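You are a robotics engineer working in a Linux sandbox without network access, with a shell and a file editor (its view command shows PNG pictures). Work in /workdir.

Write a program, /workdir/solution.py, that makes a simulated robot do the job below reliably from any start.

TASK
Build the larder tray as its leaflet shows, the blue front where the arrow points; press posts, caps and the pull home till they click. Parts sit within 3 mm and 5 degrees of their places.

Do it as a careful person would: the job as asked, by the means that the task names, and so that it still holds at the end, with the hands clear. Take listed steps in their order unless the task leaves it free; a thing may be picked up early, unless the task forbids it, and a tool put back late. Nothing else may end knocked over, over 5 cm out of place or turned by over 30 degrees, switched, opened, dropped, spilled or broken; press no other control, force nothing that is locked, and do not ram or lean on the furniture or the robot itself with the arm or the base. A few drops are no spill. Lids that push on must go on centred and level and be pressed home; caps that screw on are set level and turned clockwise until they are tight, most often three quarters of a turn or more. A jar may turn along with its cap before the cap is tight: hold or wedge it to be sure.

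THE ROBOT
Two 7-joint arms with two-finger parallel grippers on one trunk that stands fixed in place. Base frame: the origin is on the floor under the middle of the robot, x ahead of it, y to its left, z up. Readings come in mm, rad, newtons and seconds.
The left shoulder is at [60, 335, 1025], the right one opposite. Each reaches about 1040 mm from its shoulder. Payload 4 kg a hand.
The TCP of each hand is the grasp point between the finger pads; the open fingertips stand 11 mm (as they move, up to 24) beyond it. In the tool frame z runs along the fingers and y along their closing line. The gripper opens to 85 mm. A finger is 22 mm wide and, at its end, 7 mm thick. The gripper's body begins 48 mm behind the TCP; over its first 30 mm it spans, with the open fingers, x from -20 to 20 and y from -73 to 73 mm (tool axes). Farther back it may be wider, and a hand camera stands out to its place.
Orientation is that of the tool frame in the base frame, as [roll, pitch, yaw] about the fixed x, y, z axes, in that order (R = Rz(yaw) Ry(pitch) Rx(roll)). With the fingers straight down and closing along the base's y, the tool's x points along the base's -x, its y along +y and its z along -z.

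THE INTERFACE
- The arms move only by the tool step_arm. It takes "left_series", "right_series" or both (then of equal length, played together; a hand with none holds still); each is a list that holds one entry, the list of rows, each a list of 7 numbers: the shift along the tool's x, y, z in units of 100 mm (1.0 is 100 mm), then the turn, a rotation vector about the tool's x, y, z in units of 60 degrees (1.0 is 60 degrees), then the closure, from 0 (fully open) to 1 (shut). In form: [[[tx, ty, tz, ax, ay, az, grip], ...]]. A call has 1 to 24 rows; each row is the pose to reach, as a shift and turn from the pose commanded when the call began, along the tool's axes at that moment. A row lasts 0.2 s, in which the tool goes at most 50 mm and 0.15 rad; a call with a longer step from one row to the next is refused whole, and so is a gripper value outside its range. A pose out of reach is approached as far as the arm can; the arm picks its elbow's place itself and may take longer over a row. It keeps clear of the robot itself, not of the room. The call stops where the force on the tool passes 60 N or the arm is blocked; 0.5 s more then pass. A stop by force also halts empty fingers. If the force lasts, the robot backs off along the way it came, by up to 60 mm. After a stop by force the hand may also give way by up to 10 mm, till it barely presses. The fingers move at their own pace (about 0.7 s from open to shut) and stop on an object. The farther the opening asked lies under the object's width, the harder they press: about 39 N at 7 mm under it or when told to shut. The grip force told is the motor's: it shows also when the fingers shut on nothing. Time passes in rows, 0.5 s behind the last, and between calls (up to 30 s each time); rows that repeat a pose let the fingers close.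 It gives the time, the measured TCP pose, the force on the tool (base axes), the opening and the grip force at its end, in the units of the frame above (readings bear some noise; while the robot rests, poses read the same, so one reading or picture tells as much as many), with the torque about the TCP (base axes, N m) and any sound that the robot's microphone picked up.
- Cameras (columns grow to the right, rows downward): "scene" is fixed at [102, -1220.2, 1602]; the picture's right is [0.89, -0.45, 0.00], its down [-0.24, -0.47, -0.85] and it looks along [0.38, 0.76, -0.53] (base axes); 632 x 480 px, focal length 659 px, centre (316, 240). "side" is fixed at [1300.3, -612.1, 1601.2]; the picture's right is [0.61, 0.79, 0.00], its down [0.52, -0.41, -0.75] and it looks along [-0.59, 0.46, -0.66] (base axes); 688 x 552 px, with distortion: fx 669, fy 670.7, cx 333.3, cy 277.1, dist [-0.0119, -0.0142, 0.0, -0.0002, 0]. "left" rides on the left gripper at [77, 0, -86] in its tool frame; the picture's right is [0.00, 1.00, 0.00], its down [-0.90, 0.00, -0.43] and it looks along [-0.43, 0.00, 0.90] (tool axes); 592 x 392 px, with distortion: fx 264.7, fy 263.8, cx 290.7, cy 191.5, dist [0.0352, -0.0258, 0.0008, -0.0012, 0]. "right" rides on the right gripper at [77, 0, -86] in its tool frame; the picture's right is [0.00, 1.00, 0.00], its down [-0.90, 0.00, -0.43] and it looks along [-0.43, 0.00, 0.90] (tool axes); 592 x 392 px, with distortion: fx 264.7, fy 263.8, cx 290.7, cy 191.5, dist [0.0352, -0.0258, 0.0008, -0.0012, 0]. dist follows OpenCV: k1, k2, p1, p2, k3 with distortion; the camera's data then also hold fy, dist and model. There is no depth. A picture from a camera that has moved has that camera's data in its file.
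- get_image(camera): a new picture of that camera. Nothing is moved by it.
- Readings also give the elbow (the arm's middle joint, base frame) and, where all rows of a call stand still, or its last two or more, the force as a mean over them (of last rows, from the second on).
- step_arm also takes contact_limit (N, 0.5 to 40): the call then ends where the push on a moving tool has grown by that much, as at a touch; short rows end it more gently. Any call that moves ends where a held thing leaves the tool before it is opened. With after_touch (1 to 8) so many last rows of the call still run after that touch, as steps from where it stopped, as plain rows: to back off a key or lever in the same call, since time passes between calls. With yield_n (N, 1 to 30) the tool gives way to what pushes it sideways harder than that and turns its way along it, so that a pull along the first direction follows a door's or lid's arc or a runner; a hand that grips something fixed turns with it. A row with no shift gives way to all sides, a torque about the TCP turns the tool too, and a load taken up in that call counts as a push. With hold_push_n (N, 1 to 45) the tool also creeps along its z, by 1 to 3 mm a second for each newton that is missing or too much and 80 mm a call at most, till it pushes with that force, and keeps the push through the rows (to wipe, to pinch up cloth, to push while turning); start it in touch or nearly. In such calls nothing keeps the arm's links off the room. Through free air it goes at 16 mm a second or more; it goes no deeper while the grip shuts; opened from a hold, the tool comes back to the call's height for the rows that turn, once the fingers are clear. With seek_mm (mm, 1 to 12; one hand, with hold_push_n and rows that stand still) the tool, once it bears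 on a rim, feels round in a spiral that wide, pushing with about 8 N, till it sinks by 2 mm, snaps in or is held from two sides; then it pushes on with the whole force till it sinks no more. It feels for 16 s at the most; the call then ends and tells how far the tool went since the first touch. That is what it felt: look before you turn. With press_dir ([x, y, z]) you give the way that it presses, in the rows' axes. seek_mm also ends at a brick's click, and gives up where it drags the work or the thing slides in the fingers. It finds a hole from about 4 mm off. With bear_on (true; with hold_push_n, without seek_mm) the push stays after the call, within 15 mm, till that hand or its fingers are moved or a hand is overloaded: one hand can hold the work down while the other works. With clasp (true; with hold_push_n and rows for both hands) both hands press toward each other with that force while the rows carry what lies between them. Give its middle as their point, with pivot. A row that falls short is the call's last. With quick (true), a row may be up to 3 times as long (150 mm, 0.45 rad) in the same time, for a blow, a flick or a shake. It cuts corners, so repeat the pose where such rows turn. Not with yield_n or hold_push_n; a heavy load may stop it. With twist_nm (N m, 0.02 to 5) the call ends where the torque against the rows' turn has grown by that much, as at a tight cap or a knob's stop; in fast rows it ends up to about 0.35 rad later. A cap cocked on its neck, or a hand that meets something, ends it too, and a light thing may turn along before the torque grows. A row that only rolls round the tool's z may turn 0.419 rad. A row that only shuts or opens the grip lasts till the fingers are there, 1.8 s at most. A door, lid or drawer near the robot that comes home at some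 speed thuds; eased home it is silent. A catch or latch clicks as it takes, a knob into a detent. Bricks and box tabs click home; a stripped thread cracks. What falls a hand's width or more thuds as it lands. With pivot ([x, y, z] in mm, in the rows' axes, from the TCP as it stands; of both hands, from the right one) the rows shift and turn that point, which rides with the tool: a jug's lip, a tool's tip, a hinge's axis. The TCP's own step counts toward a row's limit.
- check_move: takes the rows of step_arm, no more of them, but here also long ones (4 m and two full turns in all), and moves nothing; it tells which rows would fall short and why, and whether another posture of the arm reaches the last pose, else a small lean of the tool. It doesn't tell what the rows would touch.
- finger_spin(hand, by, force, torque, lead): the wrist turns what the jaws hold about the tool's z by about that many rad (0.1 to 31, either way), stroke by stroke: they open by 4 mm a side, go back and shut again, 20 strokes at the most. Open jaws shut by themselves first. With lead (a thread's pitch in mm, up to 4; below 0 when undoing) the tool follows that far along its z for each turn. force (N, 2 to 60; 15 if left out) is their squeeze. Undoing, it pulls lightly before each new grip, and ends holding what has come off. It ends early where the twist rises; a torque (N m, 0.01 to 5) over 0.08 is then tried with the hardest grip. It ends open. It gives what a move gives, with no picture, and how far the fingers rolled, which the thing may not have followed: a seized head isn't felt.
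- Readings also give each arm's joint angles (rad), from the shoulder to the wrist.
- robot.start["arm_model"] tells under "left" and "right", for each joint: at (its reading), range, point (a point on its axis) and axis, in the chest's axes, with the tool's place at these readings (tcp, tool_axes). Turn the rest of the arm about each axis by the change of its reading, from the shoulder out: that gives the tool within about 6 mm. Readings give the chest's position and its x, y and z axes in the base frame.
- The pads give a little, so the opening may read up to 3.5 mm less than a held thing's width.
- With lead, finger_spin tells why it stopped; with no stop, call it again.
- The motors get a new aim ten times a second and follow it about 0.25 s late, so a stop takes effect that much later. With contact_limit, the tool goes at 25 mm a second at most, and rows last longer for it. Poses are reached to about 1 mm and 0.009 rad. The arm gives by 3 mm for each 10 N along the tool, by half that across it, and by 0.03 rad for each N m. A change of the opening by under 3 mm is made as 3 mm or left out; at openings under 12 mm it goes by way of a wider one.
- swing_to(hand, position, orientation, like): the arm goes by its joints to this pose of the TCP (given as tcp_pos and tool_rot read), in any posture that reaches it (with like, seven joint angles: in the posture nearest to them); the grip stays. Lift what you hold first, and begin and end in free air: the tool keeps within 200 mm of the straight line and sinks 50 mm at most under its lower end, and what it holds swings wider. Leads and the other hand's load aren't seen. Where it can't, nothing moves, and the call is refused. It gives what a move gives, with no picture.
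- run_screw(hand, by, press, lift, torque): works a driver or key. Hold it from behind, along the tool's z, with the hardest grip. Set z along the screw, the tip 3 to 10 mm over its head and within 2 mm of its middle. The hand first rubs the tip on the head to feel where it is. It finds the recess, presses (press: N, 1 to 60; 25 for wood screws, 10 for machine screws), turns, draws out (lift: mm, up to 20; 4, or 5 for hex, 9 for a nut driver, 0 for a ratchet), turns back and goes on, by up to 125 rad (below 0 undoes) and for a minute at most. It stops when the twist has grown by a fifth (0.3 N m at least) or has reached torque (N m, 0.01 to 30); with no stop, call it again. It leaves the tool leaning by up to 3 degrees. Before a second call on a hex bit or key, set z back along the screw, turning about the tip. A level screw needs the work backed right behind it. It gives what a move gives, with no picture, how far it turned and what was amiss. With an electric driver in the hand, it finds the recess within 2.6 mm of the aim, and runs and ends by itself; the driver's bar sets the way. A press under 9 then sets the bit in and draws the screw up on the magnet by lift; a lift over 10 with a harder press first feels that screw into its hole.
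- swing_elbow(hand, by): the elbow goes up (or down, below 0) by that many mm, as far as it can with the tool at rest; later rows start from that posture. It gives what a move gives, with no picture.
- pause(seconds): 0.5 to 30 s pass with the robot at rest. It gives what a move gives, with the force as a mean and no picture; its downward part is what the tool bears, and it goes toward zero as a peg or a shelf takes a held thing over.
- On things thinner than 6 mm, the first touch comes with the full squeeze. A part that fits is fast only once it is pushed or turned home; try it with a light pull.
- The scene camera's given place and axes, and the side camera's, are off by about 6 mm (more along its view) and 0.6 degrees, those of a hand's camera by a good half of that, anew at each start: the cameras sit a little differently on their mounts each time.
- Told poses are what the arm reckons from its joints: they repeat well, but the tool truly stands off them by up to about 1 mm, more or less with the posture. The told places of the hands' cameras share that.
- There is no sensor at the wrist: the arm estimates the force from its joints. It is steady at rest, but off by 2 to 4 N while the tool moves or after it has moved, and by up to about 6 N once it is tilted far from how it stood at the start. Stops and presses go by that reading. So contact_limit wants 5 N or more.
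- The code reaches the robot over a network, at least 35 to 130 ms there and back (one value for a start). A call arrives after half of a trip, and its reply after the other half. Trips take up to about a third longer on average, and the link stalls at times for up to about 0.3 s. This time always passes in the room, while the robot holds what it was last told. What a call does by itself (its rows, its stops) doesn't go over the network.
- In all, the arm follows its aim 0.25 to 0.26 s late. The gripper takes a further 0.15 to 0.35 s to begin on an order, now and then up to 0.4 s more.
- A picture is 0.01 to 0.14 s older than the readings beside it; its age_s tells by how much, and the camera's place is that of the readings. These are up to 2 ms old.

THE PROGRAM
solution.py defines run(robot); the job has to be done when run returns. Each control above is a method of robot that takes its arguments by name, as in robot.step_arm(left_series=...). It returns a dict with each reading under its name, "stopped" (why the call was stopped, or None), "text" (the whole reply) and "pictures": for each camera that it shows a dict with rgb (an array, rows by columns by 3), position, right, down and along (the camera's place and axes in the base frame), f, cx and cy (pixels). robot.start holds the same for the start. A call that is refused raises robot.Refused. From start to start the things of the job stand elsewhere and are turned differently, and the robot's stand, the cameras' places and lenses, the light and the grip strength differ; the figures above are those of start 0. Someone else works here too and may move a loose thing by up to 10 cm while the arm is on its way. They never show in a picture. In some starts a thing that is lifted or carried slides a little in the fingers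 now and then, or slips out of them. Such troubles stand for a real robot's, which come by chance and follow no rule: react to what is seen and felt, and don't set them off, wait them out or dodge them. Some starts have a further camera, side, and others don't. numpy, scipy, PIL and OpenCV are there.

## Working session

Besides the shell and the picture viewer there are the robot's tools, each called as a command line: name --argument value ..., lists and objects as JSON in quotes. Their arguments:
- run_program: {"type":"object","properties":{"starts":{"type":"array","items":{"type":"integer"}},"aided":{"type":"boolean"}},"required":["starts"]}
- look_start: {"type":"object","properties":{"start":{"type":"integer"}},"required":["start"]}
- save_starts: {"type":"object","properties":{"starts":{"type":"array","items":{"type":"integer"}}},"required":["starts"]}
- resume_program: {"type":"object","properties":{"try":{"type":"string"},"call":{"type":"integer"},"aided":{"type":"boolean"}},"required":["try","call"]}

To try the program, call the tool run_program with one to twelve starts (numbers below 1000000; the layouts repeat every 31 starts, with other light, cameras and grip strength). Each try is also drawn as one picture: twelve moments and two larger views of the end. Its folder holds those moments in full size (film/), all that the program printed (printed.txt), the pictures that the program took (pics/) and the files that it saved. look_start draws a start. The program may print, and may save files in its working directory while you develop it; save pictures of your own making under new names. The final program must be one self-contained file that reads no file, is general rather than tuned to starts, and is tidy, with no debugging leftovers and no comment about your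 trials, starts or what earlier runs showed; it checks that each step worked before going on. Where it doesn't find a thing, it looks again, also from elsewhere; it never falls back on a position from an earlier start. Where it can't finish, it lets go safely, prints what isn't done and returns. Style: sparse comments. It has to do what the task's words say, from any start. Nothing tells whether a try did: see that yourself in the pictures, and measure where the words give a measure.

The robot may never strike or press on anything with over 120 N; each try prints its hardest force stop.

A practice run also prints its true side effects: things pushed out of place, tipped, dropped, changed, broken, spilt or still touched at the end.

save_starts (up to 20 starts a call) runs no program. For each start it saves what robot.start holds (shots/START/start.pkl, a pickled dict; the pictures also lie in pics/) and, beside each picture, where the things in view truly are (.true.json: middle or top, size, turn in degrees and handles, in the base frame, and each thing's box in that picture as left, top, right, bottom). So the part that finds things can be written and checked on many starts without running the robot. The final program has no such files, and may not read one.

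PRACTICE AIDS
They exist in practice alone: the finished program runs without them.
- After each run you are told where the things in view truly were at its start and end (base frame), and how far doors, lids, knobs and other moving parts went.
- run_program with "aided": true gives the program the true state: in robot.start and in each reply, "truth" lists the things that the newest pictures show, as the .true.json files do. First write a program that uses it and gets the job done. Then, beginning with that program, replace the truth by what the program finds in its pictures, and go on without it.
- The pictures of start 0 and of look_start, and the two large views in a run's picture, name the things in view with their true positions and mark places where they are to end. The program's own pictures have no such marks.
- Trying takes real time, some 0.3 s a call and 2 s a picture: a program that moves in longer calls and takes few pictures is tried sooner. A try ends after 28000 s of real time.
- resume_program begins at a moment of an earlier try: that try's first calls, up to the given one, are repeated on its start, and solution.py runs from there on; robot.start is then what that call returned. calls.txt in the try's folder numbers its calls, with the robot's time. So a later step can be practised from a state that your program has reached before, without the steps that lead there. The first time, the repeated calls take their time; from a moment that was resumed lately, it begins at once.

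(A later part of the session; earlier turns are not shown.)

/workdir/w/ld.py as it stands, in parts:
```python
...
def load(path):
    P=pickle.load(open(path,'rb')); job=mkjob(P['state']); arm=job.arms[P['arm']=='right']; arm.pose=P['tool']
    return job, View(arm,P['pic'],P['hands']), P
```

```bash
cd /workdir; sed -n 420,600p w/src/d_job.py; cat w/src/z_dev.py; cat w/mk.sh; cat w/ld.py
```

```text
                    arm.move(at(z=7) @ arm.aim, speed=4, rest=0)
                arm.move(tool(gate + 2), speed=8, rest=2)
                arm.move(tool(gate - 5), speed=1.5, touching=True)
                if passed(gate):
                    break
                if attempt:
                    sizes = np.linspace(0.5, 1.5 + 0.4 * attempt, 22)
                    arm.move(*[tool(gate - 4.5, s * math.cos(k + attempt), s * math.sin(k + attempt), s * math.sin(0.45 * k))
                               for k, s in enumerate(sizes)], tool(gate - 4.5), touching=True)
                    if passed(gate):
                        break
            else:
                raise Setback(f'{part.name} does not go in')
        end = release_height(arm, kind, self.base.pose @ goal, arm.hold, self.solids(part))
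        end = end or (-1 if kind is not PANE or end == 0 else lowest - 7)
        arm.move(*[tool(h) for h in np.linspace(lowest, end, 3 + int((lowest - end) / 5))], speed=8, touching=True)
        self.let_go(arm)
        part.pose = self.base.pose @ goal

    def let_go(self, arm):
        opening, arm.load = arm.load.kind.thick + 9, None
        arm.jaws(opening)
        arm.move(arm.drawn_in(above(arm.aim, 50)), speed=15)

    def put_back(self, arm):
        """Returns the held part to its holder, a cap to a free place."""
        part = arm.load
        goals = self.resting_places() if part.kind is CAP else [(0, part.home @ turn(Z, a)) for a in part.kind.turns]

        def cost(option):
            seat, grip = self.base.pose @ option[1], inv(arm.hold)
            return (option[0] + 0.05 * apart(arm.aim, seat @ grip)[1]
                    + delivery_cost(arm, part.kind, seat, grip, self.solids(part), 6))

        self.place(arm, min(goals, key=cost)[1], part.kind.holder)

    def seated(self, part):
        if part.pose is None:
            return False
        distance, angle = min((apart(self.base.pose @ seat, part.pose) for _, seat in self.seats(part)), key=sum)
        unpressed = 2.3 * bool(part.kind.button)
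        return distance < 2.2 + unpressed and angle < 4 + unpressed and self.height(part, part.seat) < 2 + unpressed

    def check(self, part):
        """Looks whether the part sits in its seat."""
        if not self.fit([self.look(arm) for arm in self.arms], part, part.pose, spread(1, 1, 2, 1.5, 1, 0.5)):
            raise Setback(f'{part.name} is not in its place')
        if not self.seated(part):
            raise Setback(f'{part.name} does not sit right')

    def press(self, part):
        """Presses on the part with shut fingertips till it clicks."""
        point, world = apply(part.pose, part.kind.button), self.solids(part)
        options = [(arm, at(*point) @ lean(pitch, heading(self.base.pose) - arm.side * yaw) @ at(11, 0, -tip(0)))
                   for arm in self.arms for pitch in range(15, 55, 5) for yaw in (0, 45, 90)]
        options = [(arm, tool) for arm, tool in options
                   if arm.easy(at(z=25) @ tool) and arm.reaches(tool) and gap(arm.hand(tool, 0), world) > 1.5]
        if not options:
            raise Setback(f'{part.name} cannot be pressed')
        arm, tool = min(options, key=lambda option: sum(apart(option[0].aim, option[1])))
        self.travel(arm, at(z=25) @ tool)
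        arm.jaws(0)
        arm.move(at(z=2) @ tool, speed=8)
        light = arm.sunk(tool, 9)
        arm.move(light, speed=3, touching=True)
        for force in range(17, 68, 5):
            if not self.robot.clicked:
                arm.move(*[arm.sunk(tool, force)] * 2, light, speed=49, touching=True)
        arm.move(at(z=1) @ tool, at(z=40) @ tool, speed=10)
        if not self.robot.clicked:
            raise Setback(f'{part.name} did not click')

    # -------- the steps

    def regrip(self, cap):
        """Sets a cap down in a better place or position."""
        self.place(*self.pick(cap, self.resting_places()), gates=())
        spot, cap.pose = cap.centre, None
        cap.pose = self.locate_cap(spot)

    def clear_caps(self):
        """Moves the caps that no hand could take once the tray stands."""
        tray = self.base.pose @ boxes((-104, 104, -164, 164, 0, 110))
        world = np.concatenate([self.fixtures.solids, tray])
        for cap in self.loose_caps():
            if not self.plan(cap, self.resting_places(), world).arm:
                self.persist(cap, self.regrip, 1)

    def choose_cap(self, part):
        """The caps are all alike: lets the one that is easiest to bring to this seat be the part."""
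        for _ in range(4):
            costs = {cap: self.plan(cap, self.seats(part)).cost for cap in self.loose_caps()}
            if not costs:
                raise Setback(f'{part.name} was not found')
            cap = min(costs, key=costs.get)
            if costs[cap] < math.inf:
                part.pose, cap.pose = cap.pose, part.pose
                return
            self.regrip(max(costs, key=lambda cap: cap.pose[Z, Z]))
        raise Setback(f'{part.name} cannot be brought to its post')

    def mount(self, part):
        if not self.seated(part):
            if part.kind is CAP:
                self.choose_cap(part)
            arm, part.seat = self.pick(part, self.seats(part))
            self.robot.clicked = False
            self.place(arm, part.seat, part.kind.gates)
            self.check(part)
        if part.kind.button:
            if not self.robot.clicked:
                self.press(part)
            part.pose = self.base.pose @ part.seat
        part.done = True

    def find_again(self, part):
        """Looks for the part where it was last, in its seat and in its holder."""
        places = [part.pose] + [self.base.pose @ place for place in (part.seat, part.home) if place is not None]
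        for place in places if part.pose is not None else ():
            part.pose = place
            views = [self.overlook(part.centre + [0, 40 * side, 0], 200) for side in SIGNS]
            if self.fit(views, part, part.pose, spread(1.5, 1.5, 2, 1.5, 1, 1), GOOD_MATCH - 0.1):
                return
        part.pose = None
        if part.kind is not CAP:
            raise Setback(f'{part.name} is lost')

    def recover(self):
        for arm in self.arms:
            if gap(arm.body(arm.pose), self.solids(arm.load)) < 15:
                arm.move(arm.drawn_in(above(arm.aim, 30)), speed=10, contact_limit=15)
            if arm.load:
                self.put_back(arm)
        self.find_again(self.handled)

    def persist(self, part, step, tries):
        """Tries a step, and after a setback puts things in order for the next try. Tells whether it worked."""
        for _ in range(tries):
            self.handled = part
            try:
                step(part)
                return True
            except Setback as setback:
                print(f'Setback: {setback}')
                self.recover()
        return False

    def build(self):
        self.calibrate()
        self.sort_panels()
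        self.clear_caps()
        for part in self.parts:
            if not self.persist(part, self.mount, 4) and not self.seated(part):
                raise Setback(f'{part.name} could not be mounted')

    def withdraw(self, arm):
        """Sets down what the hand still holds and takes it clear of the work."""
        if arm.load:
            over = at(*apply(self.base.pose, [-40, 510 * arm.side, 120]) - arm.load.centre) @ arm.aim
            self.travel(arm, arm.drawn_in(over))
            arm.move(arm.drawn_in(at(z=-160) @ arm.aim), speed=10, contact_limit=6)
            self.let_go(arm)
        self.park(arm)


def run(robot):
    job = Job(robot)
    for step in (job.build, *(functools.partial(job.withdraw, arm) for arm in job.arms)):
        try:
            step()
        except Setback as setback:
            print(f'Stopped: {setback}')
    missing = [part.name for part in job.parts if not part.done]
    print(f'Not done: {", ".join(missing)}' if missing else 'The tray is built.')
# ======================= dev harness =======================
import pickle, os, time, json, traceback
np.set_printoptions(precision=2, suppress=True, linewidth=200)
CFG = json.load(open('/workdir/w/cfg.json'))
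LOG = open('log.txt', 'w')
def log(*a): print(*a, file=LOG, flush=True)
def say(*a): log(*a); print(*a, flush=True)
class Spy:
    def __init__(s, robot):
        s.r, s.start, s.Refused, s.n, s.truth, s.t = robot, robot.start, robot.Refused, 0, robot.start.get('truth'), robot.start['t']
        s.log = open('moves.txt', 'w'); s.busy = 0
    def __getattr__(s, name):
        f = getattr(s.r, name)
        def call(**kw):
            t0 = time.time(); r = f(**kw); s.busy += time.time() - t0; s.n += 1; s.truth = r.get('truth', s.truth); s.t = r.get('t', s.t)
            ex = ' | '.join(l for l in r['text'].split('\n') if not l.startswith(('left_', 'right_', 'chest', 't:', 'head pan')) and 'joints allow' not in l and l.strip()) if name != 'get_image' else ''
            if name == 'check_move':
                if 'every row' not in r['text']: log(f'   [{s.n}] check: {r["text"][:300]}')
                return r
            for h in ('left', 'right'):
                if h + '_series' in kw or kw.get('hand') == h:
                    print(s.n, s.t, name, h[0], len(kw.get(h + '_series', [[]])[0]), 'p', r[h + '_tcp_pos'], 'f', r[h + '_ft_force'], 'w', r[h + '_opening'], r[h + '_finger_force'], 'q', np.array(r[h + '_joint angles']), 'e', np.round(r[h + '_elbow']).astype(int), ex[:300], file=s.log, flush=True)
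            if ex and 'stops so far' not in ex[:14]: (log if ex == 'heard: snap' else say)(f'   [{s.n}] {ex[:200]}')
            return r
        return call
def true_of(part):
    if not SPY.truth or part.pose is None: return ''
    c = part.centre; t = min(SPY.truth, key=lambda t: norm(c - t['centre']))
    return f"true{np.array(t['centre']) - c} yaw {t['yaw']} tilt {t.get('tilt')}" if norm(c - t['centre']) < 25 else ''
NPIC = [0]
_adjust = adjust
LAST = {}
def adjust(*a, **k):
    r = _adjust(*a, **k); LAST.update(r); return r
def dump(job, views, things, tag):
    ims = []
    for v in views:
        im = cv2.resize(v.image.astype(np.uint8), None, fx=2, fy=2, interpolation=cv2.INTER_CUBIC)
        for th in things:
            if th.pose is None: continue
            P, _ = v.visible(th, job.solids(th))
            if len(P):
                for u in v.project(apply(th.pose, P)): cv2.circle(im, (int(round(u[0] * 2 + .5)), int(round(u[1] * 2 + .5))), 1, (255, 0, 0) if th is things[0] else (0, 255, 0), -1)
        ims.append(im)
    cv2.imwrite(f'v{SPY.n:04d}_{tag}.jpg'.replace(' ', ''), np.hstack(ims)[..., ::-1], [cv2.IMWRITE_JPEG_QUALITY, 85])
def snapshot(job):
    return {'things': [(t.pose, t.seat, t.done) for t in [job.base, job.fixtures, *job.parts]],
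            'arms': [(a.eye, a.aim, a.closure, job.parts.index(a.load) if a.load else None, a.hold) for a in job.arms]}
def restore(job, S):
    for t, v in zip([job.base, job.fixtures, *job.parts], S['things']): t.pose, t.done = v[0], v[2]
    for t, v in zip(job.parts, S['things'][2:]): t.seat = v[1]
    if CFG.get('relay'): job.lay_out()
    for a, v in zip(job.arms, S['arms']):
        a.eye, a.aim, a.closure, k, a.hold = v; a.load = None if k is None else job.parts[k]
_look = Job.look
def look(self, arm):
    v = _look(self, arm)
    pickle.dump({'pic': v.lens, 'arm': arm.name, 'hands': v.hands, 'tool': arm.pose, 'state': snapshot(self), 'truth': SPY.truth}, open(f'p{SPY.n:04d}.pkl', 'wb'))
    return v
Job.look = look
_fit = Job.fit
def fit(self, views, part, *a, **k):
    before = part.pose; ok = _fit(self, views, part, *a, **k)
    seat = min((self.base.pose @ g for _, g in self.seats(part)), key=lambda s: apart(s, part.pose)[1]); U = spread(1, 1, 1, 1, 1, 1)
    e = between(seat, part.pose) / U
    m = between(before, part.pose) / U
    (say if norm(m[:3]) > 4.5 or norm(m[3:]) > 3 or LAST.get(part, 0) < 0.6 else log)(f'  fit[{SPY.n}] t={SPY.t:.0f} {part.name} q={LAST.get(part, 0):.2f}/{LAST.get(self.base, 0):.2f} moved{between(before, part.pose) / U}', f'seat{e}' if norm(e[:2]) < 30 else '', true_of(part))
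    dump(self, views, [part, *self.tray()[0]], part.name)
    return ok
Job.fit = fit
_pick = Job.pick
_plan = Job.plan
def plan(self, part, *a):
    t = time.time(); P = _plan(self, part, *a)
    if P.arm:
        tool = part.pose @ P.approach
        log(f'  plan {part.name}: {P.arm.name} cost {P.cost:.0f} pitch {math.acos(-P.grip[2, 2]) / DEG:.0f} dir {tool[:3, 2]} tcp {P.grip[:3, 3]} roll {apart(P.grip, P.approach)[1]:.0f} strain {np.array(P.arm.strain(tool)).round()} goal {P.goal[:3, 3]} ({time.time() - t:.1f}s)')
    else: log(f'  plan {part.name}: none')
    return P
Job.plan = plan
_locate = Job.locate_cap
def locate_cap(self, spot):
    n = SPY.n; pose = _locate(self, spot); B = inv(self.base.pose); q = [v for k, v in LAST.items() if k.name == 'cap'][-1:]
    (say if pose is None else log)(f'  cap[{n}-{SPY.n}] spot {apply(B, spot).round()} q {np.array(q)}', None if pose is None else f'{apply(B @ pose, [0, 0, 6])} up {pose[:3, 2]} {true_of(Thing("c", CAP, pose))}')
    return pose
Job.locate_cap = locate_cap
def keep(job, tag):
    pickle.dump(snapshot(job), open(f's{SPY.n:04d}.pkl', 'wb')); log(f'== {tag} call {SPY.n} t={SPY.t} real={time.time() - T0:.0f} robot={SPY.busy:.0f}')
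_mount = Job.mount
class Halt(BaseException): pass
def mount(self, part):
    if part.done or part.name in CFG.get('skip', []): part.done = part.done or None; return
    keep(self, part.name)
    if part.name == CFG.get('stop'): raise Halt
    _mount(self, part)
Job.mount = mount
_recover = Job.recover
def recover(self):
    keep(self, 'setback'); say('  at call', SPY.n); log(traceback.format_exc())
    if CFG.get('halt'): raise Halt
    _recover(self)
Job.recover = recover
_calibrate = Job.calibrate
def calibrate(job):
    if SPY.start['t'] > 0:
        restore(job, pickle.load(open(CFG['state'], 'rb'))); SPY.n = CFG.get('n') or int(CFG['state'][-8:-4])
        P = pickle.load(open('/workdir/shots/0/start.pkl', 'rb'))['pictures']
        for a in job.arms: job.last_view[a] = View(a, P[a.name], None)
        Job.sort_panels = Job.clear_caps = lambda s: None
    else:
        _calibrate(job); log(job.base.pose[:3, 3], heading(job.base.pose), [a.eye[:3] for a in job.arms])
Job.calibrate = calibrate
_run = run
def run(robot):
    global SPY, T0
    T0 = time.time(); SPY = Spy(robot)
    try: _run(SPY)
    except Halt: say('halted')
    say('end', SPY.n, round(time.time() - T0))
#!/bin/bash
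# usage: mk.sh 'json cfg'
cd /workdir/w; echo "${1:-{\}}" > cfg.json; cat src/[a-y]_*.py src/z_dev.py > ../solution.py; python3 -m py_compile ../solution.py
import pickle,sys,glob,os,time
for f in sorted(glob.glob('/workdir/w/src/[a-y]_*.py')): exec(compile(open(f).read(),f,'exec'))
np.set_printoptions(precision=2, suppress=True, linewidth=200)
class FakeRobot:
    def __init__(s,n=0): s.start=pickle.load(open(f'/workdir/shots/{n}/start.pkl','rb'))
def mkjob(S,n=0):
    job=Job(FakeRobot(n))
    for t, v in zip([job.base, job.fixtures, *job.parts], S['things']): t.pose, t.done = v[0], v[2]
    for a, v in zip(job.arms, S['arms']):
        a.eye, a.aim, a.closure, k, a.hold = v; a.load = None if k is None else job.parts[k]
    return job
def load(path):
    P=pickle.load(open(path,'rb')); job=mkjob(P['state']); arm=job.arms[P['arm']=='right']; arm.pose=P['tool']
    return job, View(arm,P['pic'],P['hands']), P
```

```bash
cd /workdir; cat w/src/b_vis.py; ls runs/023_start102 | head -20; tail -40 runs/023_start102/log.txt
```

```text
# ---------------------------------------------------------------- vision

CAMERA = at(77, 0, -86) @ turn(Y, -25.5) @ turn(Z, 90)
VIEW_SPREAD = spread(0.4, 0.4, 0.4, 0.06, 0.06, 0.06)
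EYE_SPREAD = np.r_[spread(4, 4, 4, 0.6, 0.6, 0.6), 0.006, 0.7, 0.7]
EDGE_NOISE = 0.7


class View:
    """A hand camera's picture. The arm's eye corrects its mount and lens, error this one pose."""

    def __init__(self, arm, picture, hands):
        self.arm, self.lens, self.hands = arm, picture, hands
        self.image = np.asarray(picture['rgb'], np.float32)
        self.told = at(*picture['position'])
        axes = np.array([picture['right'], picture['down'], picture['along']], float).T
        self.told[:3, :3] = Rotation.from_matrix(axes).as_matrix()
        self.error = np.zeros(6)

    def imagined(self, tool, hands):
        other = copy.copy(self)
        other.told, other.hands = tool @ CAMERA, hands
        return other

    @property
    def pose(self):
        return self.told @ rigid(self.error) @ rigid(self.arm.eye[:6])

    def project(self, points):
        local = apply(inv(self.pose), points)
        depth = np.maximum(local[..., 2], 0.6 * np.hypot(local[..., 0], local[..., 1]) + 1e-3)
        x, y = local[..., 0] / depth, local[..., 1] / depth
        k1, k2, p1, p2, k3 = self.lens.get('dist', np.zeros(5))
        r2 = x * x + y * y
        radial = 1 + r2 * (k1 + r2 * (k2 + r2 * k3))
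        u = (x * radial + 2 * p1 * x * y + p2 * (r2 + 2 * x * x)) * self.lens['f']
        v = (y * radial + 2 * p2 * x * y + p1 * (r2 + 2 * y * y)) * self.lens.get('fy', self.lens['f'])
        return np.stack([u, v], -1) * (1 + self.arm.eye[6]) + self.arm.eye[7:] + [self.lens['cx'], self.lens['cy']]

    def inside(self, points):
        pixels = self.project(points)
        return ((pixels > 4) & (pixels < np.array(self.image.shape[1::-1]) - 5)).all(-1)

    def sees(self, points, solids):
        eye = self.pose[:3, 3]
        return self.inside(points) & ~hidden(eye, points, self.hands, 2) & ~hidden(eye, points, solids, 0.7)

    def sample(self, pixels, image=None, smooth=cv2.INTER_LINEAR):
        grid = pixels.reshape(len(pixels), -1, 2).astype(np.float32)
        values = cv2.remap(self.image if image is None else image, grid, None, smooth)
        return values.reshape(pixels.shape[:-1] + (-1,))

    def colour(self, points):
        return self.sample(self.project(points))

    def normals(self, points, directions):
        tangent = self.project(points + 0.1 * directions) - self.project(points)
        return np.stack([tangent[..., 1], -tangent[..., 0]], -1) / (norm(tangent, axis=-1, keepdims=True) + 1e-9)

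    def pulls(self, points, normals):
        """Pixels that each edge moves along its normal for a millimetre along x, y and z."""
        pixels = self.project(points)
        return np.stack([((self.project(points + 0.01 * e) - pixels) * normals).sum(1) * 100 for e in np.eye(3)], 1)

    def visible(self, thing, solids):
        """The thing's edge points that this picture shows, and their directions, in its own frame."""
        points, directions = thing.kind.edges
        world = apply(thing.pose, points)
        shown = self.sees(world, solids) & ~hidden(self.pose[:3, 3], world, thing.solids, -0.02)
        rays = apply(inv(thing.pose), self.pose[:3, 3]) - points
        shown &= abs((rays * directions).sum(1)) < 0.985 * norm(rays, axis=1)
        return points[shown], directions[shown]

    def find_edges(self, points, normals, radius, signed):
        """Distance along each normal to the likeliest edge, in pixels, and that edge's contrast."""
        span = np.arange(-radius - 1, radius + 1.01, 0.25)
        tangents = normals[:, ::-1] * [-1, 1]
        grid = (self.project(points)[:, None, None] + span[:, None, None] * normals[:, None, None]
                + np.array([-1, 0, 1])[:, None] * tangents[:, None, None])
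        profile = self.sample(grid, smooth=cv2.INTER_CUBIC).mean(2)
        change = profile[:, 4:] - profile[:, :-4]
        slope = np.maximum(change.mean(2), 0) if signed else norm(change, axis=2) / math.sqrt(3)
        before, here, after, span = slope[:, :-2], slope[:, 1:-1], slope[:, 2:], span[3:-3]
        score = np.where((here >= before) & (here > after), np.sqrt(here) * np.exp(-(span / radius) ** 2), 0)
        best = np.arange(len(points)), score.argmax(1)
        bend = np.minimum(before[best] - 2 * here[best] + after[best], -1e-6)
        found = score[best] > 0
        return (span[best[1]] + 0.125 * (before[best] - after[best]) / bend) * found, here[best] * found


def wrench(points, pulls, frame):
    local = pulls @ frame[:3, :3]
    return np.c_[local, np.cross(apply(inv(frame), points), local)]


def adjust(views, groups, solids, radii, calibrate=False):
    """Fits the edges of things in the views and returns the share of each thing's edges that match.

    A group is (things that move as one, a frame, their spread in it); solids(thing) may hide a thing.
    """
    arms = list(dict.fromkeys(view.arm for view in views)) if calibrate else []
    blocks = ([([view], view.error, VIEW_SPREAD) for view in views] + [([arm], arm.eye, EYE_SPREAD) for arm in arms]
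              + [(things, np.zeros(6), np.maximum(sigma, 1e-6)) for things, _, sigma in groups])
    ends = np.cumsum([len(value) for _, value, _ in blocks])
    slot = {owner: slice(end - len(value), end) for (owners, value, _), end in zip(blocks, ends) for owner in owners}
    state, sigma = (np.concatenate([block[k] for block in blocks]) for k in (1, 2))
    frames = {thing: frame for things, frame, _ in groups for thing in things}
    first = {thing: thing.pose for thing in frames}
    for k, radius in enumerate(np.repeat(radii, 2)):
        if k % 6 == 0:
            shown = {(view, thing): view.visible(thing, solids(thing)) for view in views for thing in frames}
        normal, right = np.diag(sigma ** -2), -state / sigma ** 2
        matches = {thing: [] for thing in frames}
        for (view, thing), (points, directions) in shown.items():
            if not len(points):
                continue
            points = apply(thing.pose, points)
            normals = view.normals(points, directions @ thing.pose[:3, :3].T)
            offsets, contrast = view.find_edges(points, normals, radius, thing.kind.bright)
            pulls = view.pulls(points, normals)
            rows = np.zeros((len(points), len(state)))
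            rows[:, slot[view]] = -wrench(points, pulls, view.pose)
            rows[:, slot[thing]] = wrench(points, pulls, frames[thing])
            if calibrate:
                zoom = ((view.project(points) - [view.lens['cx'], view.lens['cy']]) * normals).sum(1)
                rows[:, slot[view.arm]] = np.c_[rows[:, slot[view]], zoom, normals]
            weight = contrast ** 2 / (contrast ** 2 + 36) / (1 + (offsets / (radius / 4)) ** 2) / EDGE_NOISE ** 2
            normal += rows.T @ (rows * weight[:, None])
            right += rows.T @ (offsets * weight)
            matches[thing] += list((abs(offsets) < 0.7) & (contrast > 3))
        state = state + np.linalg.solve(normal, right)
        for view in views:
            view.error = state[slot[view]]
        for arm in arms:
            arm.eye = state[slot[arm]]
        for thing, frame in frames.items():
            thing.pose = about(frame, rigid(state[slot[thing]])) @ first[thing]
    return {thing: sum(hits) / (len(hits) + 5) for thing, hits in matches.items()}


def doubt(views, thing, solids):
    """How far off the thing's corners may be after a fit in these views."""
    normal = np.diag(spread(5, 5, 5, 5, 5, 5) ** -2)
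    for view in views:
        points, directions = view.visible(thing, solids)
        points = apply(thing.pose, points)
        rows = wrench(points, view.pulls(points, view.normals(points, directions @ thing.pose[:3, :3].T)), thing.pose)
        normal += rows.T @ rows / EDGE_NOISE ** 2
    rows = wrench(np.repeat(thing.kind.corners, 3, 0), np.tile(np.eye(3), (8, 1)), np.eye(4))
    return math.sqrt(np.trace(rows @ inv(normal) @ rows.T) / 8)


def search(views, thing, solids, frame, sigma, rounds=6):
    """Moves the thing, within its spread, to where its edges lie best on those of the pictures."""
    rng = np.random.default_rng(0)
    evidence = []
    for view in views:
        points, directions = view.visible(thing, solids)
        if len(points):
            keep = rng.permutation(len(points))[:220]
            points = apply(thing.pose, points[keep])
            normals = view.normals(points, directions[keep] @ thing.pose[:3, :3].T)
            soft = cv2.GaussianBlur(view.image, None, 0.6)
            slopes = [cv2.Sobel(soft, cv2.CV_32F, dx, 1 - dx, scale=0.125) for dx in (1, 0)]
            evidence.append((view, points, normals.astype(np.float32), slopes))
    best = np.zeros(6)
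    for k in range(rounds):
        tries = best + rng.normal(size=(600, 6)) * (rng.random((600, 6)) < (0.8, 0.4)[k % 2]) * (1.2, 0.8, 0.3)[k % 3]
        tries[0] = best
        motions = about(frame, rigid(tries * sigma))
        score = -0.4 * (tries ** 2).sum(1)
        for view, points, normals, slopes in evidence:
            pixels = view.project(points @ motions[:, :3, :3].transpose(0, 2, 1) + motions[:, None, :3, 3])
            slope = sum(view.sample(pixels, slopes[c]) * normals[:, c, None] for c in (0, 1))
            slope = np.maximum(slope.mean(2), 0) if thing.kind.bright else norm(slope, axis=2) / math.sqrt(3)
            score += (slope / (slope + 8)).sum(1)
        best = tries[score.argmax()]
    thing.pose = about(frame, rigid(best * sigma)) @ thing.pose


def plan_view(view, frame, xs, ys):
    """The picture as seen from straight above the frame's xy plane (rows along x), and its points."""
    points = apply(frame, np.stack([*np.meshgrid(xs, ys, indexing='ij'), np.zeros((len(xs), len(ys)))], -1))
    return view.colour(points), points


def blueness(rgb):
    return (rgb[..., 2] - rgb[..., 0]) / (rgb[..., 2] + rgb[..., 0] + 10)


def guess_base(view):
    """Rough pose of the white plate, from its outline and its arrow."""
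    best, span = (-1, None), np.arange(-220, 221, 4.0)
    x, y = np.meshgrid(span, span, indexing='ij')
    for height in (738, 768, 798):
        image, points = plan_view(view, at(z=height), np.arange(280, 1150, 4.0), np.arange(-800, 800, 4.0))
        white = image.min(2)
        for yaw in range(-90, 90, 5):
            c, s = math.cos(yaw * DEG), math.sin(yaw * DEG)
            outside = np.maximum(abs(c * x + s * y) - 105, abs(c * y - s * x) - 165)
            inner, rim = (outside < 0) & (outside > -40), (outside > 0) & (outside < 25)
            score = cv2.filter2D(white, -1, (inner / inner.sum() - rim / rim.sum()).astype(np.float32))
            peak = np.unravel_index(score.argmax(), score.shape)
            if score[peak] > best[0]:
                best = score[peak], at(*points[peak]) @ turn(Z, yaw)
    arrow = [(x, y, 0) for x in range(-65, -24, 4) for y in range(75, 136, 4)]
    return max((best[1], best[1] @ turn(Z, 180)), key=lambda pose: blueness(view.colour(apply(pose, arrow))).std())


def greyness(view, frame):
    """Per pixel: 0 for the colour of the wood, 1 for the grey of the gripper and the caps."""
    tint = blueness(cv2.GaussianBlur(view.image, None, 0.8))
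    wood = apply(frame, [(x, y, TABLE_TOP) for x in range(-215, 200, 10) for y in range(-590, 591, 10)])
    warm = np.percentile(view.sample(view.project(wood[view.inside(wood)]), tint), 25)
    grey = max(np.median(tint[-len(tint) // 10:]), warm + 0.12)
    return np.clip((tint - warm) / (grey - warm), 0, 1).astype(np.float32)


def grey_spots(view, frame, solids):
    """Places on the table where the picture shows something grey of about a cap's size."""
    _, points = plan_view(view, frame @ at(z=TABLE_TOP), np.arange(-222, 210, 2.0), np.arange(-594, 595, 2.0))
    rays = view.pose[:3, 3] - points
    points = points + rays / rays[..., Z:] * (BOARD_TOP - TABLE_TOP + 4)
    mask = (view.sample(view.project(points), greyness(view, frame))[..., 0] > 0.55) & view.inside(points)
    mask[mask] = view.sees(points[mask], solids)
    count, labels = cv2.connectedComponents(cv2.morphologyEx(mask.astype(np.uint8), cv2.MORPH_OPEN, np.ones((5, 5))))
    blobs = [points[labels == k] for k in range(1, count)]
    return [blob.mean(0) for blob in blobs if len(blob) > 50 and np.ptp(blob, axis=0).max() < 90]


def guess_cap(views, spot, frame):
    """Pose of a cap-shaped box near the spot that is grey within and whose edges lie on those of the pictures."""
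    rng, half, faces = np.random.default_rng(0), (CAP.high - CAP.low) / 2, CUBE_EDGES.mean(1)
    points = (faces[:, None] + np.linspace(-0.8, 0.8, 5)[:, None] * (CUBE_EDGES[:, :1] - faces[:, None])) * half
    greys = [greyness(view, frame) for view in views]
    poses = at(*spot) @ rigid(np.c_[rng.normal(size=(20000, 3)) * 5, Rotation.random(20000, random_state=0).as_rotvec()])
    for size in np.geomspace(1, 0.06, 14):
        axes, centres, score = poses[:, :3, :3], poses[:, :3, 3], 0
        for view, grey in zip(views, greys):
            pixels = view.project(np.einsum('nij,epj->nepi', axes, points) + centres[:, None, None])
            middle = view.project(centres[:, None, None])
            shown = (np.einsum('nji,nj->ni', axes, view.pose[:3, 3] - centres)[:, None] * faces > half).any(2)
            tangent = pixels[:, :, -1:] - pixels[:, :, :1]
            length = norm(tangent, axis=-1) + 1e-6
            soft = cv2.GaussianBlur(np.log(view.image.mean(2) + 15), None, 0.6 + 2 * size)
            slope = view.sample(pixels, np.dstack(np.gradient(soft)) * np.float32(1.1 + 2 * size))
            slope = abs(slope[..., 1] * tangent[..., 1] - slope[..., 0] * tangent[..., 0]) / length
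            score += ((slope / (slope + 0.04) - 0.3) * length * shown[..., None]).sum((1, 2)) / 1500
            score += np.minimum(view.sample(middle + 0.88 * (pixels - middle), grey), 0.7).mean((1, 2, 3))
        best = poses[np.argsort(-score)[:max(10, int(300 * size))]]
        shake = rigid(rng.normal(size=(3000, 6)) * spread(2.5, 2.5, 2.5, 12, 12, 12) * size)
        poses = np.concatenate([best, best[rng.integers(len(best), size=3000)] @ shake])
    return poses[0] @ at(z=-half[Z])


def right_way_up(views, pose):
    """The cap's pose or its flipped one, by whether the face that is seen best has the hole."""
    def facing(pair):
        eye = apply(inv(pair[1]), pair[0].pose[:3, 3])
        return eye[Z] / norm(eye)
    view, pose = max(itertools.product(views, (pose, pose @ CAP_FLIP)), key=facing)
    face = view.colour(apply(pose, [[(x, y, CAP.top) for x in range(-7, 8)] for y in range(-7, 8)])).mean(2)
    dark, usual = np.percentile(cv2.blur(face, (2, 2)), (6, 70))
    return pose @ CAP_FLIP if dark < 0.75 * usual else pose
calls.txt
film
film.png
log.txt
moves.txt
p0007.pkl
p0010.pkl
p0013.pkl
p0016.pkl
p0019.pkl
p0024.pkl
p0027.pkl
p0030.pkl
p0033.pkl
p0039.pkl
p0042.pkl
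p0045.pkl
p0048.pkl
p0051.pkl
p0054.pkl
   [578] head pan, tilt: [0.155, 0.805]
== setback call 578 t=788.2 real=1193 robot=1120
  at call 578
Traceback (most recent call last):
  File "solution.py", line 1290, in persist
    step(part)
    ~~~~^^^^^^
  File "solution.py", line 1418, in mount
    _mount(self, part)
    ~~~~~~^^^^^^^^^^^^
  File "solution.py", line 1257, in mount
    self.place(arm, part.seat, part.kind.gates)
    ~~~~~~~~~~^^^^^^^^^^^^^^^^^^^^^^^^^^^^^^^^^
  File "solution.py", line 1139, in place
    self.travel(arm, tool(hover))
    ~~~~~~~~~~~^^^^^^^^^^^^^^^^^^
  File "solution.py", line 862, in travel
    self.park(each)
    ~~~~~~~~~^^^^^^
  File "solution.py", line 876, in park
    arm.swing_home()
    ~~~~~~~~~~~~~~^^
  File "solution.py", line 726, in swing_home
    self.read(self.robot('swing_to', hand=self.name, position=self.park[:3, 3].tolist(),
              ~~~~~~~~~~^^^^^^^^^^^^^^^^^^^^^^^^^^^^^^^^^^^^^^^^^^^^^^^^^^^^^^^^^^^^^^^^
  File "solution.py", line 589, in __call__
    raise Setback(f'{control} was refused: {refusal}') from None
<run_path>.Setback: swing_to was refused: it found no way there; nothing moved

   [579] check: right hand would fall short: row 16, 17 (row 16: joint 7 at its end (1 is at the shoulder); short by 13.0 mm and 0.0 rad; another posture of the arm reaches the last pose)
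   [580] check: right hand would fall short: row 16, 17 (row 16: joint 7 at its end (1 is at the shoulder); short by 13.0 mm and 0.0 rad; another posture of the arm reaches the last pose)
   [582] head pan, tilt: [0.155, 0.805]
   [583] head pan, tilt: [0.155, 0.805] | stopped in row 16 (right hand): the force on the tool changed by as much as was asked; the commanded pose now lies on the row's line, as far along as the tool got
   [584] head pan, tilt: [0.155, 0.805]
   [585] head pan, tilt: [0.155, 0.805]
   [587] head pan, tilt: [0.155, 0.805]
   [588] head pan, tilt: [0.155, 0.805]
end 588 1222
```

```bash
cd /workdir; awk '$1>=545 && $1<=590' runs/023_start102/moves.txt | cut -c1-230; grep -n "plan cap\|check:" runs/023_start102/log.txt | tail -32 | cut -c1-260
```

```text
545 748.3 step_arm l 6 p [799.5, 219.7, 894.3] f [0.9, -1.5, -0.4] w 26.9 47.2 q [ 0.39  1.01  0.65  0.87 -0.59  1.08  0.1 ] e [ 394  199 1245] head pan, tilt: [0.155, 0.805]
548 750.2 step_arm l 4 p [799.9, 219.9, 893.9] f [0.2, -1.3, 2.2] w 26.9 46.3 q [ 0.39  1.01  0.65  0.87 -0.59  1.07  0.11] e [ 394  199 1245] head pan, tilt: [0.155, 0.805]
549 751.4 step_arm l 1 p [799.9, 219.9, 891.7] f [-0.3, -1.2, -1.0] w 36.0 0.1 q [ 0.39  1.01  0.65  0.87 -0.59  1.07  0.11] e [ 394  199 1245] head pan, tilt: [0.155, 0.805]
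550 752.9 step_arm l 5 p [799.5, 220.7, 941.8] f [-0.8, -1.3, -0.9] w 36.0 0.1 q [ 0.38  0.97  0.65  0.78 -0.56  1.19  0.07] e [ 388  208 1258] head pan, tilt: [0.155, 0.805]
554 754.6 step_arm l 2 p [807.5, 220.8, 928.9] f [-1.1, -1.0, -0.6] w 36.0 0.0 q [ 0.39  0.99  0.65  0.81 -0.56  1.13  0.08] e [ 390  203 1253] head pan, tilt: [0.155, 0.805]
555 756.0 step_arm l 1 p [807.5, 220.8, 928.6] f [-1.0, -1.2, -0.5] w 0.0 36.3 q [ 0.39  0.99  0.65  0.81 -0.56  1.13  0.08] e [ 390  203 1253] head pan, tilt: [0.155, 0.805]
556 757.4 step_arm l 4 p [806.8, 219.8, 905.5] f [-1.1, -0.5, -0.3] w 0.0 36.4 q [ 0.4   1.01  0.67  0.85 -0.59  1.08  0.1 ] e [ 392  196 1246] head pan, tilt: [0.155, 0.805]
557 758.9 step_arm l 5 p [807.3, 220.2, 903.3] f [-2.7, -0.5, 7.7] w 0.0 37.1 q [ 0.4   1.01  0.67  0.86 -0.59  1.06  0.1 ] e [ 392  196 1246] head pan, tilt: [0.155, 0.805]
558 760.3 step_arm l 4 p [807.4, 220.1, 903.3] f [-2.6, -0.1, 7.9] w 0.0 37.1 q [ 0.4   1.01  0.66  0.85 -0.59  1.07  0.1 ] e [ 393  197 1246] head pan, tilt: [0.155, 0.805]
559 761.6 step_arm l 4 p [807.4, 220.1, 903.3] f [-2.5, -0.8, 8.1] w 0.0 36.9 q [ 0.4   1.01  0.66  0.86 -0.58  1.06  0.1 ] e [ 392  198 1247] head pan, tilt: [0.155, 0.805]
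560 763.0 step_arm l 4 p [807.0, 219.8, 902.2] f [-2.0, -0.8, 7.0] w 0.0 37.1 q [ 0.39  1.01  0.65  0.86 -0.58  1.06  0.09] e [ 393  198 1246] head pan, tilt: [0.155, 0.805] | heard: snap
561 764.8 step_arm l 6 p [807.0, 221.0, 943.4] f [0.8, -1.4, -0.1] w 0.0 35.9 q [ 0.38  0.98  0.66  0.78 -0.55  1.16  0.07] e [ 388  206 1257] head pan, tilt: [0.155, 0.805]
563 769.2 step_arm l 15 p [479.5, 489.2, 1043.1] f [-0.5, -1.1, -0.9] w 0.0 36.4 q [ 0.2   0.09  0.78  1.9  -0.4   0.83  0.78] e [ 105  328 1443] head pan, tilt: [0.155, 0.805]
565 774.9 step_arm r 22 p [617.0, -400.6, 829.6] f [0.1, -0.8, 1.4] w 85.2 0.0 q [-0.31  1.2   0.51  1.03  2.   -1.78 -0.7 ] e [ 432 -456 1176] head pan, tilt: [0.155, 0.805]
566 776.3 step_arm r 1 p [617.0, -400.5, 829.6] f [0.2, -0.7, 1.4] w 36.7 0.0 q [-0.31  1.19  0.51  1.03  2.   -1.78 -0.7 ] e [ 432 -456 1177] head pan, tilt: [0.155, 0.805]
568 777.5 step_arm r 2 p [614.0, -400.9, 800.5] f [-0.8, -0.9, 0.8] w 36.7 0.1 q [-0.31  1.24  0.51  1.01  2.   -1.76 -0.67] e [ 438 -458 1157] head pan, tilt: [0.155, 0.805]
569 779.5 step_arm r 4 p [612.2, -401.4, 770.7] f [-0.8, -1.1, 1.0] w 36.4 0.0 q [-0.32  1.29  0.5   1.    2.   -1.73 -0.64] e [ 443 -461 1138] head pan, tilt: [0.155, 0.805]
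570 780.8 step_arm r 1 p [612.3, -401.5, 770.8] f [-0.9, -0.7, 1.8] w 27.2 46.5 q [-0.32  1.29  0.5   0.99  2.   -1.74 -0.64] e [ 444 -462 1137] head pan, tilt: [0.155, 0.805]
571 782.0 step_arm r 3 p [612.3, -401.4, 770.8] f [-0.9, -0.7, 1.6] w 27.2 46.7 q [-0.32  1.29  0.5   0.99  2.   -1.74 -0.64] e [ 444 -462 1137] head pan, tilt: [0.155, 0.805]
572 783.8 step_arm r 4 p [612.4, -401.0, 798.7] f [-1.0, -0.7, -0.4] w 27.2 46.9 q [-0.31  1.25  0.51  1.01  2.01 -1.76 -0.66] e [ 439 -458 1156] head pan, tilt: [0.155, 0.805]
575 784.9 step_arm l 2 p [480.2, 490.5, 1045.0] f [-0.2, -0.7, -0.4] w 0.0 36.0 q [ 0.2   0.1   0.78  1.88 -0.41  0.86  0.79] e [ 108  328 1443] head pan, tilt: [0.155, 0.805]
578 788.2 step_arm r 13 p [480.6, -489.3, 1045.9] f [0.9, 0.3, -1.3] w 27.2 46.1 q [ 0.72  0.36  1.62  1.89  2.35 -1.09 -1.97] e [ 185 -237 1416] head pan, tilt: [0.155, 0.805]
582 790.8 step_arm r 8 p [669.8, -440.2, 908.4] f [-0.2, -0.3, 0.4] w 27.2 46.9 q [ 0.41  0.84  1.14  1.62  1.93 -0.98 -2.05] e [ 354 -213 1302] head pan, tilt: [0.155, 0.805]
583 797.2 step_arm r 18 p [669.0, -440.3, 771.5] f [0.2, 0.1, 0.2] w 27.2 46.9 q [ 0.33  1.04  0.96  1.72  1.59 -0.82 -1.76] e [ 408 -220 1234] head pan, tilt: [0.155, 0.805] | stopped in row 16 (right hand): the force on the tool
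584 798.4 step_arm r 1 p [669.8, -440.3, 771.3] f [0.2, -0.2, 0.0] w 36.0 0.1 q [ 0.33  1.04  0.96  1.72  1.59 -0.82 -1.76] e [ 408 -220 1234] head pan, tilt: [0.155, 0.805]
585 800.0 step_arm r 5 p [669.6, -440.2, 821.7] f [1.0, -1.3, -0.6] w 36.0 0.1 q [ 0.36  0.95  1.02  1.7   1.73 -0.86 -1.87] e [ 387 -217 1264] head pan, tilt: [0.155, 0.805]
587 802.6 step_arm r 9 p [480.9, -489.2, 1045.2] f [0.5, -0.1, -0.4] w 36.0 0.1 q [ 0.71  0.36  1.61  1.89  2.35 -1.08 -1.97] e [ 185 -238 1416] head pan, tilt: [0.155, 0.805]
588 815.3 swing_to r 0 p [479.9, -489.9, 1044.8] f [0.7, -0.8, -0.7] w 36.0 0.0 q [-0.54  0.09 -0.03  1.86 -0.28  0.82  0.67] e [  91 -355 1444] head pan, tilt: [0.155, 0.805]
34:  plan cap 1: right cost 9 pitch 20 dir [ 0.3   0.14 -0.94] tcp [-0.   -4.98 28.29] roll 0 strain [-11.  11.   6.] goal [-150.    0.  -16.] (0.3s)
35:  plan cap 2: right cost 18 pitch 20 dir [-0.04  0.23 -0.97] tcp [ 0.98 -0.   28.29] roll 0 strain [-54.  57.  84.] goal [-150.    0.  -16.] (0.3s)
36:  plan cap 3: right cost 17 pitch 20 dir [ 0.04  0.18 -0.98] tcp [ 0.    4.98 28.29] roll 0 strain [-54.  56.  77.] goal [-150.    0.  -16.] (0.3s)
37:  plan cap 4: right cost 17 pitch 20 dir [-0.01  0.21 -0.98] tcp [ 0.    4.98 28.29] roll 0 strain [-66.  70.  83.] goal [-150.    0.  -16.] (0.2s)
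420:  plan cap 1: left cost 11 pitch 20 dir [ 0.11 -0.3  -0.95] tcp [-4.98  0.   28.29] roll 0 strain [-29.  31.  28.] goal [ 90. 150.  96.] (0.2s)
421:  plan cap 2: right cost 32 pitch 60 dir [-0.06 -0.45 -0.89] tcp [11.19 -0.   23.51] roll 0 strain [-48.  59.  88.] goal [ 90. 150.  96.] (0.3s)
422:  plan cap 3: right cost 58 pitch 60 dir [ 0.85  0.37 -0.37] tcp [-8.35  0.   26.51] roll 0 strain [35. 68. 18.] goal [ 90. 150.  96.] (0.4s)
423:  plan cap 4: right cost 56 pitch 60 dir [-0.03 -0.47 -0.88] tcp [ 0.   16.35 26.51] roll 8 strain [-57.  74.  70.] goal [ 90. 150.  96.] (0.3s)
424:  plan cap 1: left cost 11 pitch 20 dir [ 0.11 -0.3  -0.95] tcp [-4.98  0.   28.29] roll 0 strain [-29.  31.  28.] goal [ 90. 150.  96.] (0.2s)
456:  plan cap 2: right cost 15 pitch 20 dir [-0.01  0.8  -0.6 ] tcp [-4.98  0.   28.29] roll 0 strain [-46.  86.  91.] goal [  90. -150.   96.] (0.1s)
457:  plan cap 3: right cost 25 pitch 20 dir [ 0.35  0.4  -0.85] tcp [-3.82  0.   31.29] roll 8 strain [-24.  40.  14.] goal [  90. -150.   96.] (0.2s)
458:  plan cap 4: right cost 39 pitch 20 dir [-0.14  0.2  -0.97] tcp [ 0.    7.82 31.29] roll 8 strain [-80.  88.  81.] goal [  90. -150.   96.] (0.3s)
459:  plan cap 2: right cost 15 pitch 20 dir [-0.01  0.8  -0.6 ] tcp [-4.98  0.   28.29] roll 0 strain [-46.  86.  91.] goal [  90. -150.   96.] (0.1s)
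469:   [573] check: right hand would fall short: row 15 (row 15: joint 7 at its end (1 is at the shoulder); short by 9.0 mm and 0.035 rad; another posture of the arm reaches the last pose)
471:   [576] check: right hand would fall short: row 15 (row 15: joint 7 at its end (1 is at the shoulder); short by 9.0 mm and 0.035 rad; another posture of the arm reaches the last pose)
503:   [579] check: right hand would fall short: row 16, 17 (row 16: joint 7 at its end (1 is at the shoulder); short by 13.0 mm and 0.0 rad; another posture of the arm reaches the last pose)
504:   [580] check: right hand would fall short: row 16, 17 (row 16: joint 7 at its end (1 is at the shoulder); short by 13.0 mm and 0.0 rad; another posture of the arm reaches the last pose)
```

```bash
cd /workdir; python3 -c "
import pickle
s=pickle.load(open('shots/0/start.pkl','rb'))
print(s.keys())
import pprint
pprint.pprint(s['arm_model'])
"; nproc; grep -h "check:" runs/02[1-4]*/log.txt | cut -c1-220 | head -40
```

```text
dict_keys(['stopped', 'text', 't', 'left_tcp_pos', 'left_tool_rot', 'left_ft_force', 'left_ft_torque', 'left_opening', 'left_finger_force', 'left_joint angles', 'left_elbow', 'right_tcp_pos', 'right_tool_rot', 'right_ft_force', 'right_ft_torque', 'right_opening', 'right_finger_force', 'right_joint angles', 'right_elbow', 'chest position', 'chest axes', 'pictures', 'arm_model'])
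{'left': {'at': [0.04381, 0.41469, -0.72152, 1.40516, 0.2721, 1.42192, 2.37958],
          'axis': [[0.0, 0.0, -1.0],
                   [0.0438, 0.999, 0.0],
                   [0.4025, -0.0176, 0.9153],
                   [0.6369, 0.7236, -0.2661],
                   [0.7149, -0.6835, -0.1475],
                   [0.691, 0.7228, -0.0004],
                   [0.0003, -0.0009, -1.0]],
          'point': [[60.0, 330.0, -128.4],
                    [60.2, 335.4, 0.0],
                    [145.2, 338.0, 192.6],
                    [225.8, 329.7, 386.8],
                    [370.8, 182.6, 357.8],
                    [446.4, 110.1, 342.1],
                    [446.3, 109.8, 174.7]],
          'range': [[-3.05433, 3.05433],
                    [-2.19911, 2.19911],
                    [-3.05433, 3.05433],
                    [0.03491, 2.53073],
                    [-3.05433, 3.05433],
                    [-2.04204, 2.04204],
                    [-3.05433, 3.05433]],
          'slides': [False, False, False, False, False, False, False],
          'tcp': [446.3, 109.7, 32.6],
          'tool_axes': [[-1.0, 0.0008, -0.0003],
                        [0.0008, 1.0, -0.0009],
                        [0.0003, -0.0009, -1.0]]},
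 'right': {'at': [1.95425,
                  -0.61977,
                  1.3069,
                  1.62682,
                  0.60004,
                  1.67709,
                  2.51153],
           'axis': [[0.0, 0.0, 1.0],
                    [-0.9274, -0.3742, 0.0],
                    [-0.2173, 0.5386, -0.814],
                    [-0.5359, 0.6312, 0.5607],
                    [-0.8024, -0.5874, -0.1056],
                    [-0.5906, 0.807, -0.0011],
                    [-0.0003, 0.0011, 1.0]],
           'point': [[60.0, -330.0, -128.4],
                     [65.0, -328.0, 0.0],
                     [116.6, -438.9, 171.3],
                     [158.9, -548.2, 346.1],
                     [322.7, -421.8, 371.7],
                     [407.6, -359.4, 382.9],
                     [407.6, -359.4, 215.4]],
           'range': [[-3.05433, 3.05433],
                     [-2.19911, 2.19911],
                     [-3.05433, 3.05433],
                     [0.03491, 2.53073],
                     [-3.05433, 3.05433],
                     [-2.04204, 2.04204],
                     [-3.05433, 3.05433]],
           'slides': [False, False, False, False, False, False, False],
           'tcp': [407.6, -359.6, 73.4],
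           'tool_axes': [[-1.0, -0.0018, -0.0003],
                         [-0.0018, 1.0, -0.0011],
                         [0.0003, -0.0011, -1.0]]}}
2
   [573] check: right hand would fall short: row 15 (row 15: joint 7 at its end (1 is at the shoulder); short by 9.0 mm and 0.035 rad; another posture of the arm reaches the last pose)
   [576] check: right hand would fall short: row 15 (row 15: joint 7 at its end (1 is at the shoulder); short by 9.0 mm and 0.035 rad; another posture of the arm reaches the last pose)
   [579] check: right hand would fall short: row 16, 17 (row 16: joint 7 at its end (1 is at the shoulder); short by 13.0 mm and 0.0 rad; another posture of the arm reaches the last pose)
   [580] check: right hand would fall short: row 16, 17 (row 16: joint 7 at its end (1 is at the shoulder); short by 13.0 mm and 0.0 rad; another posture of the arm reaches the last pose)
```

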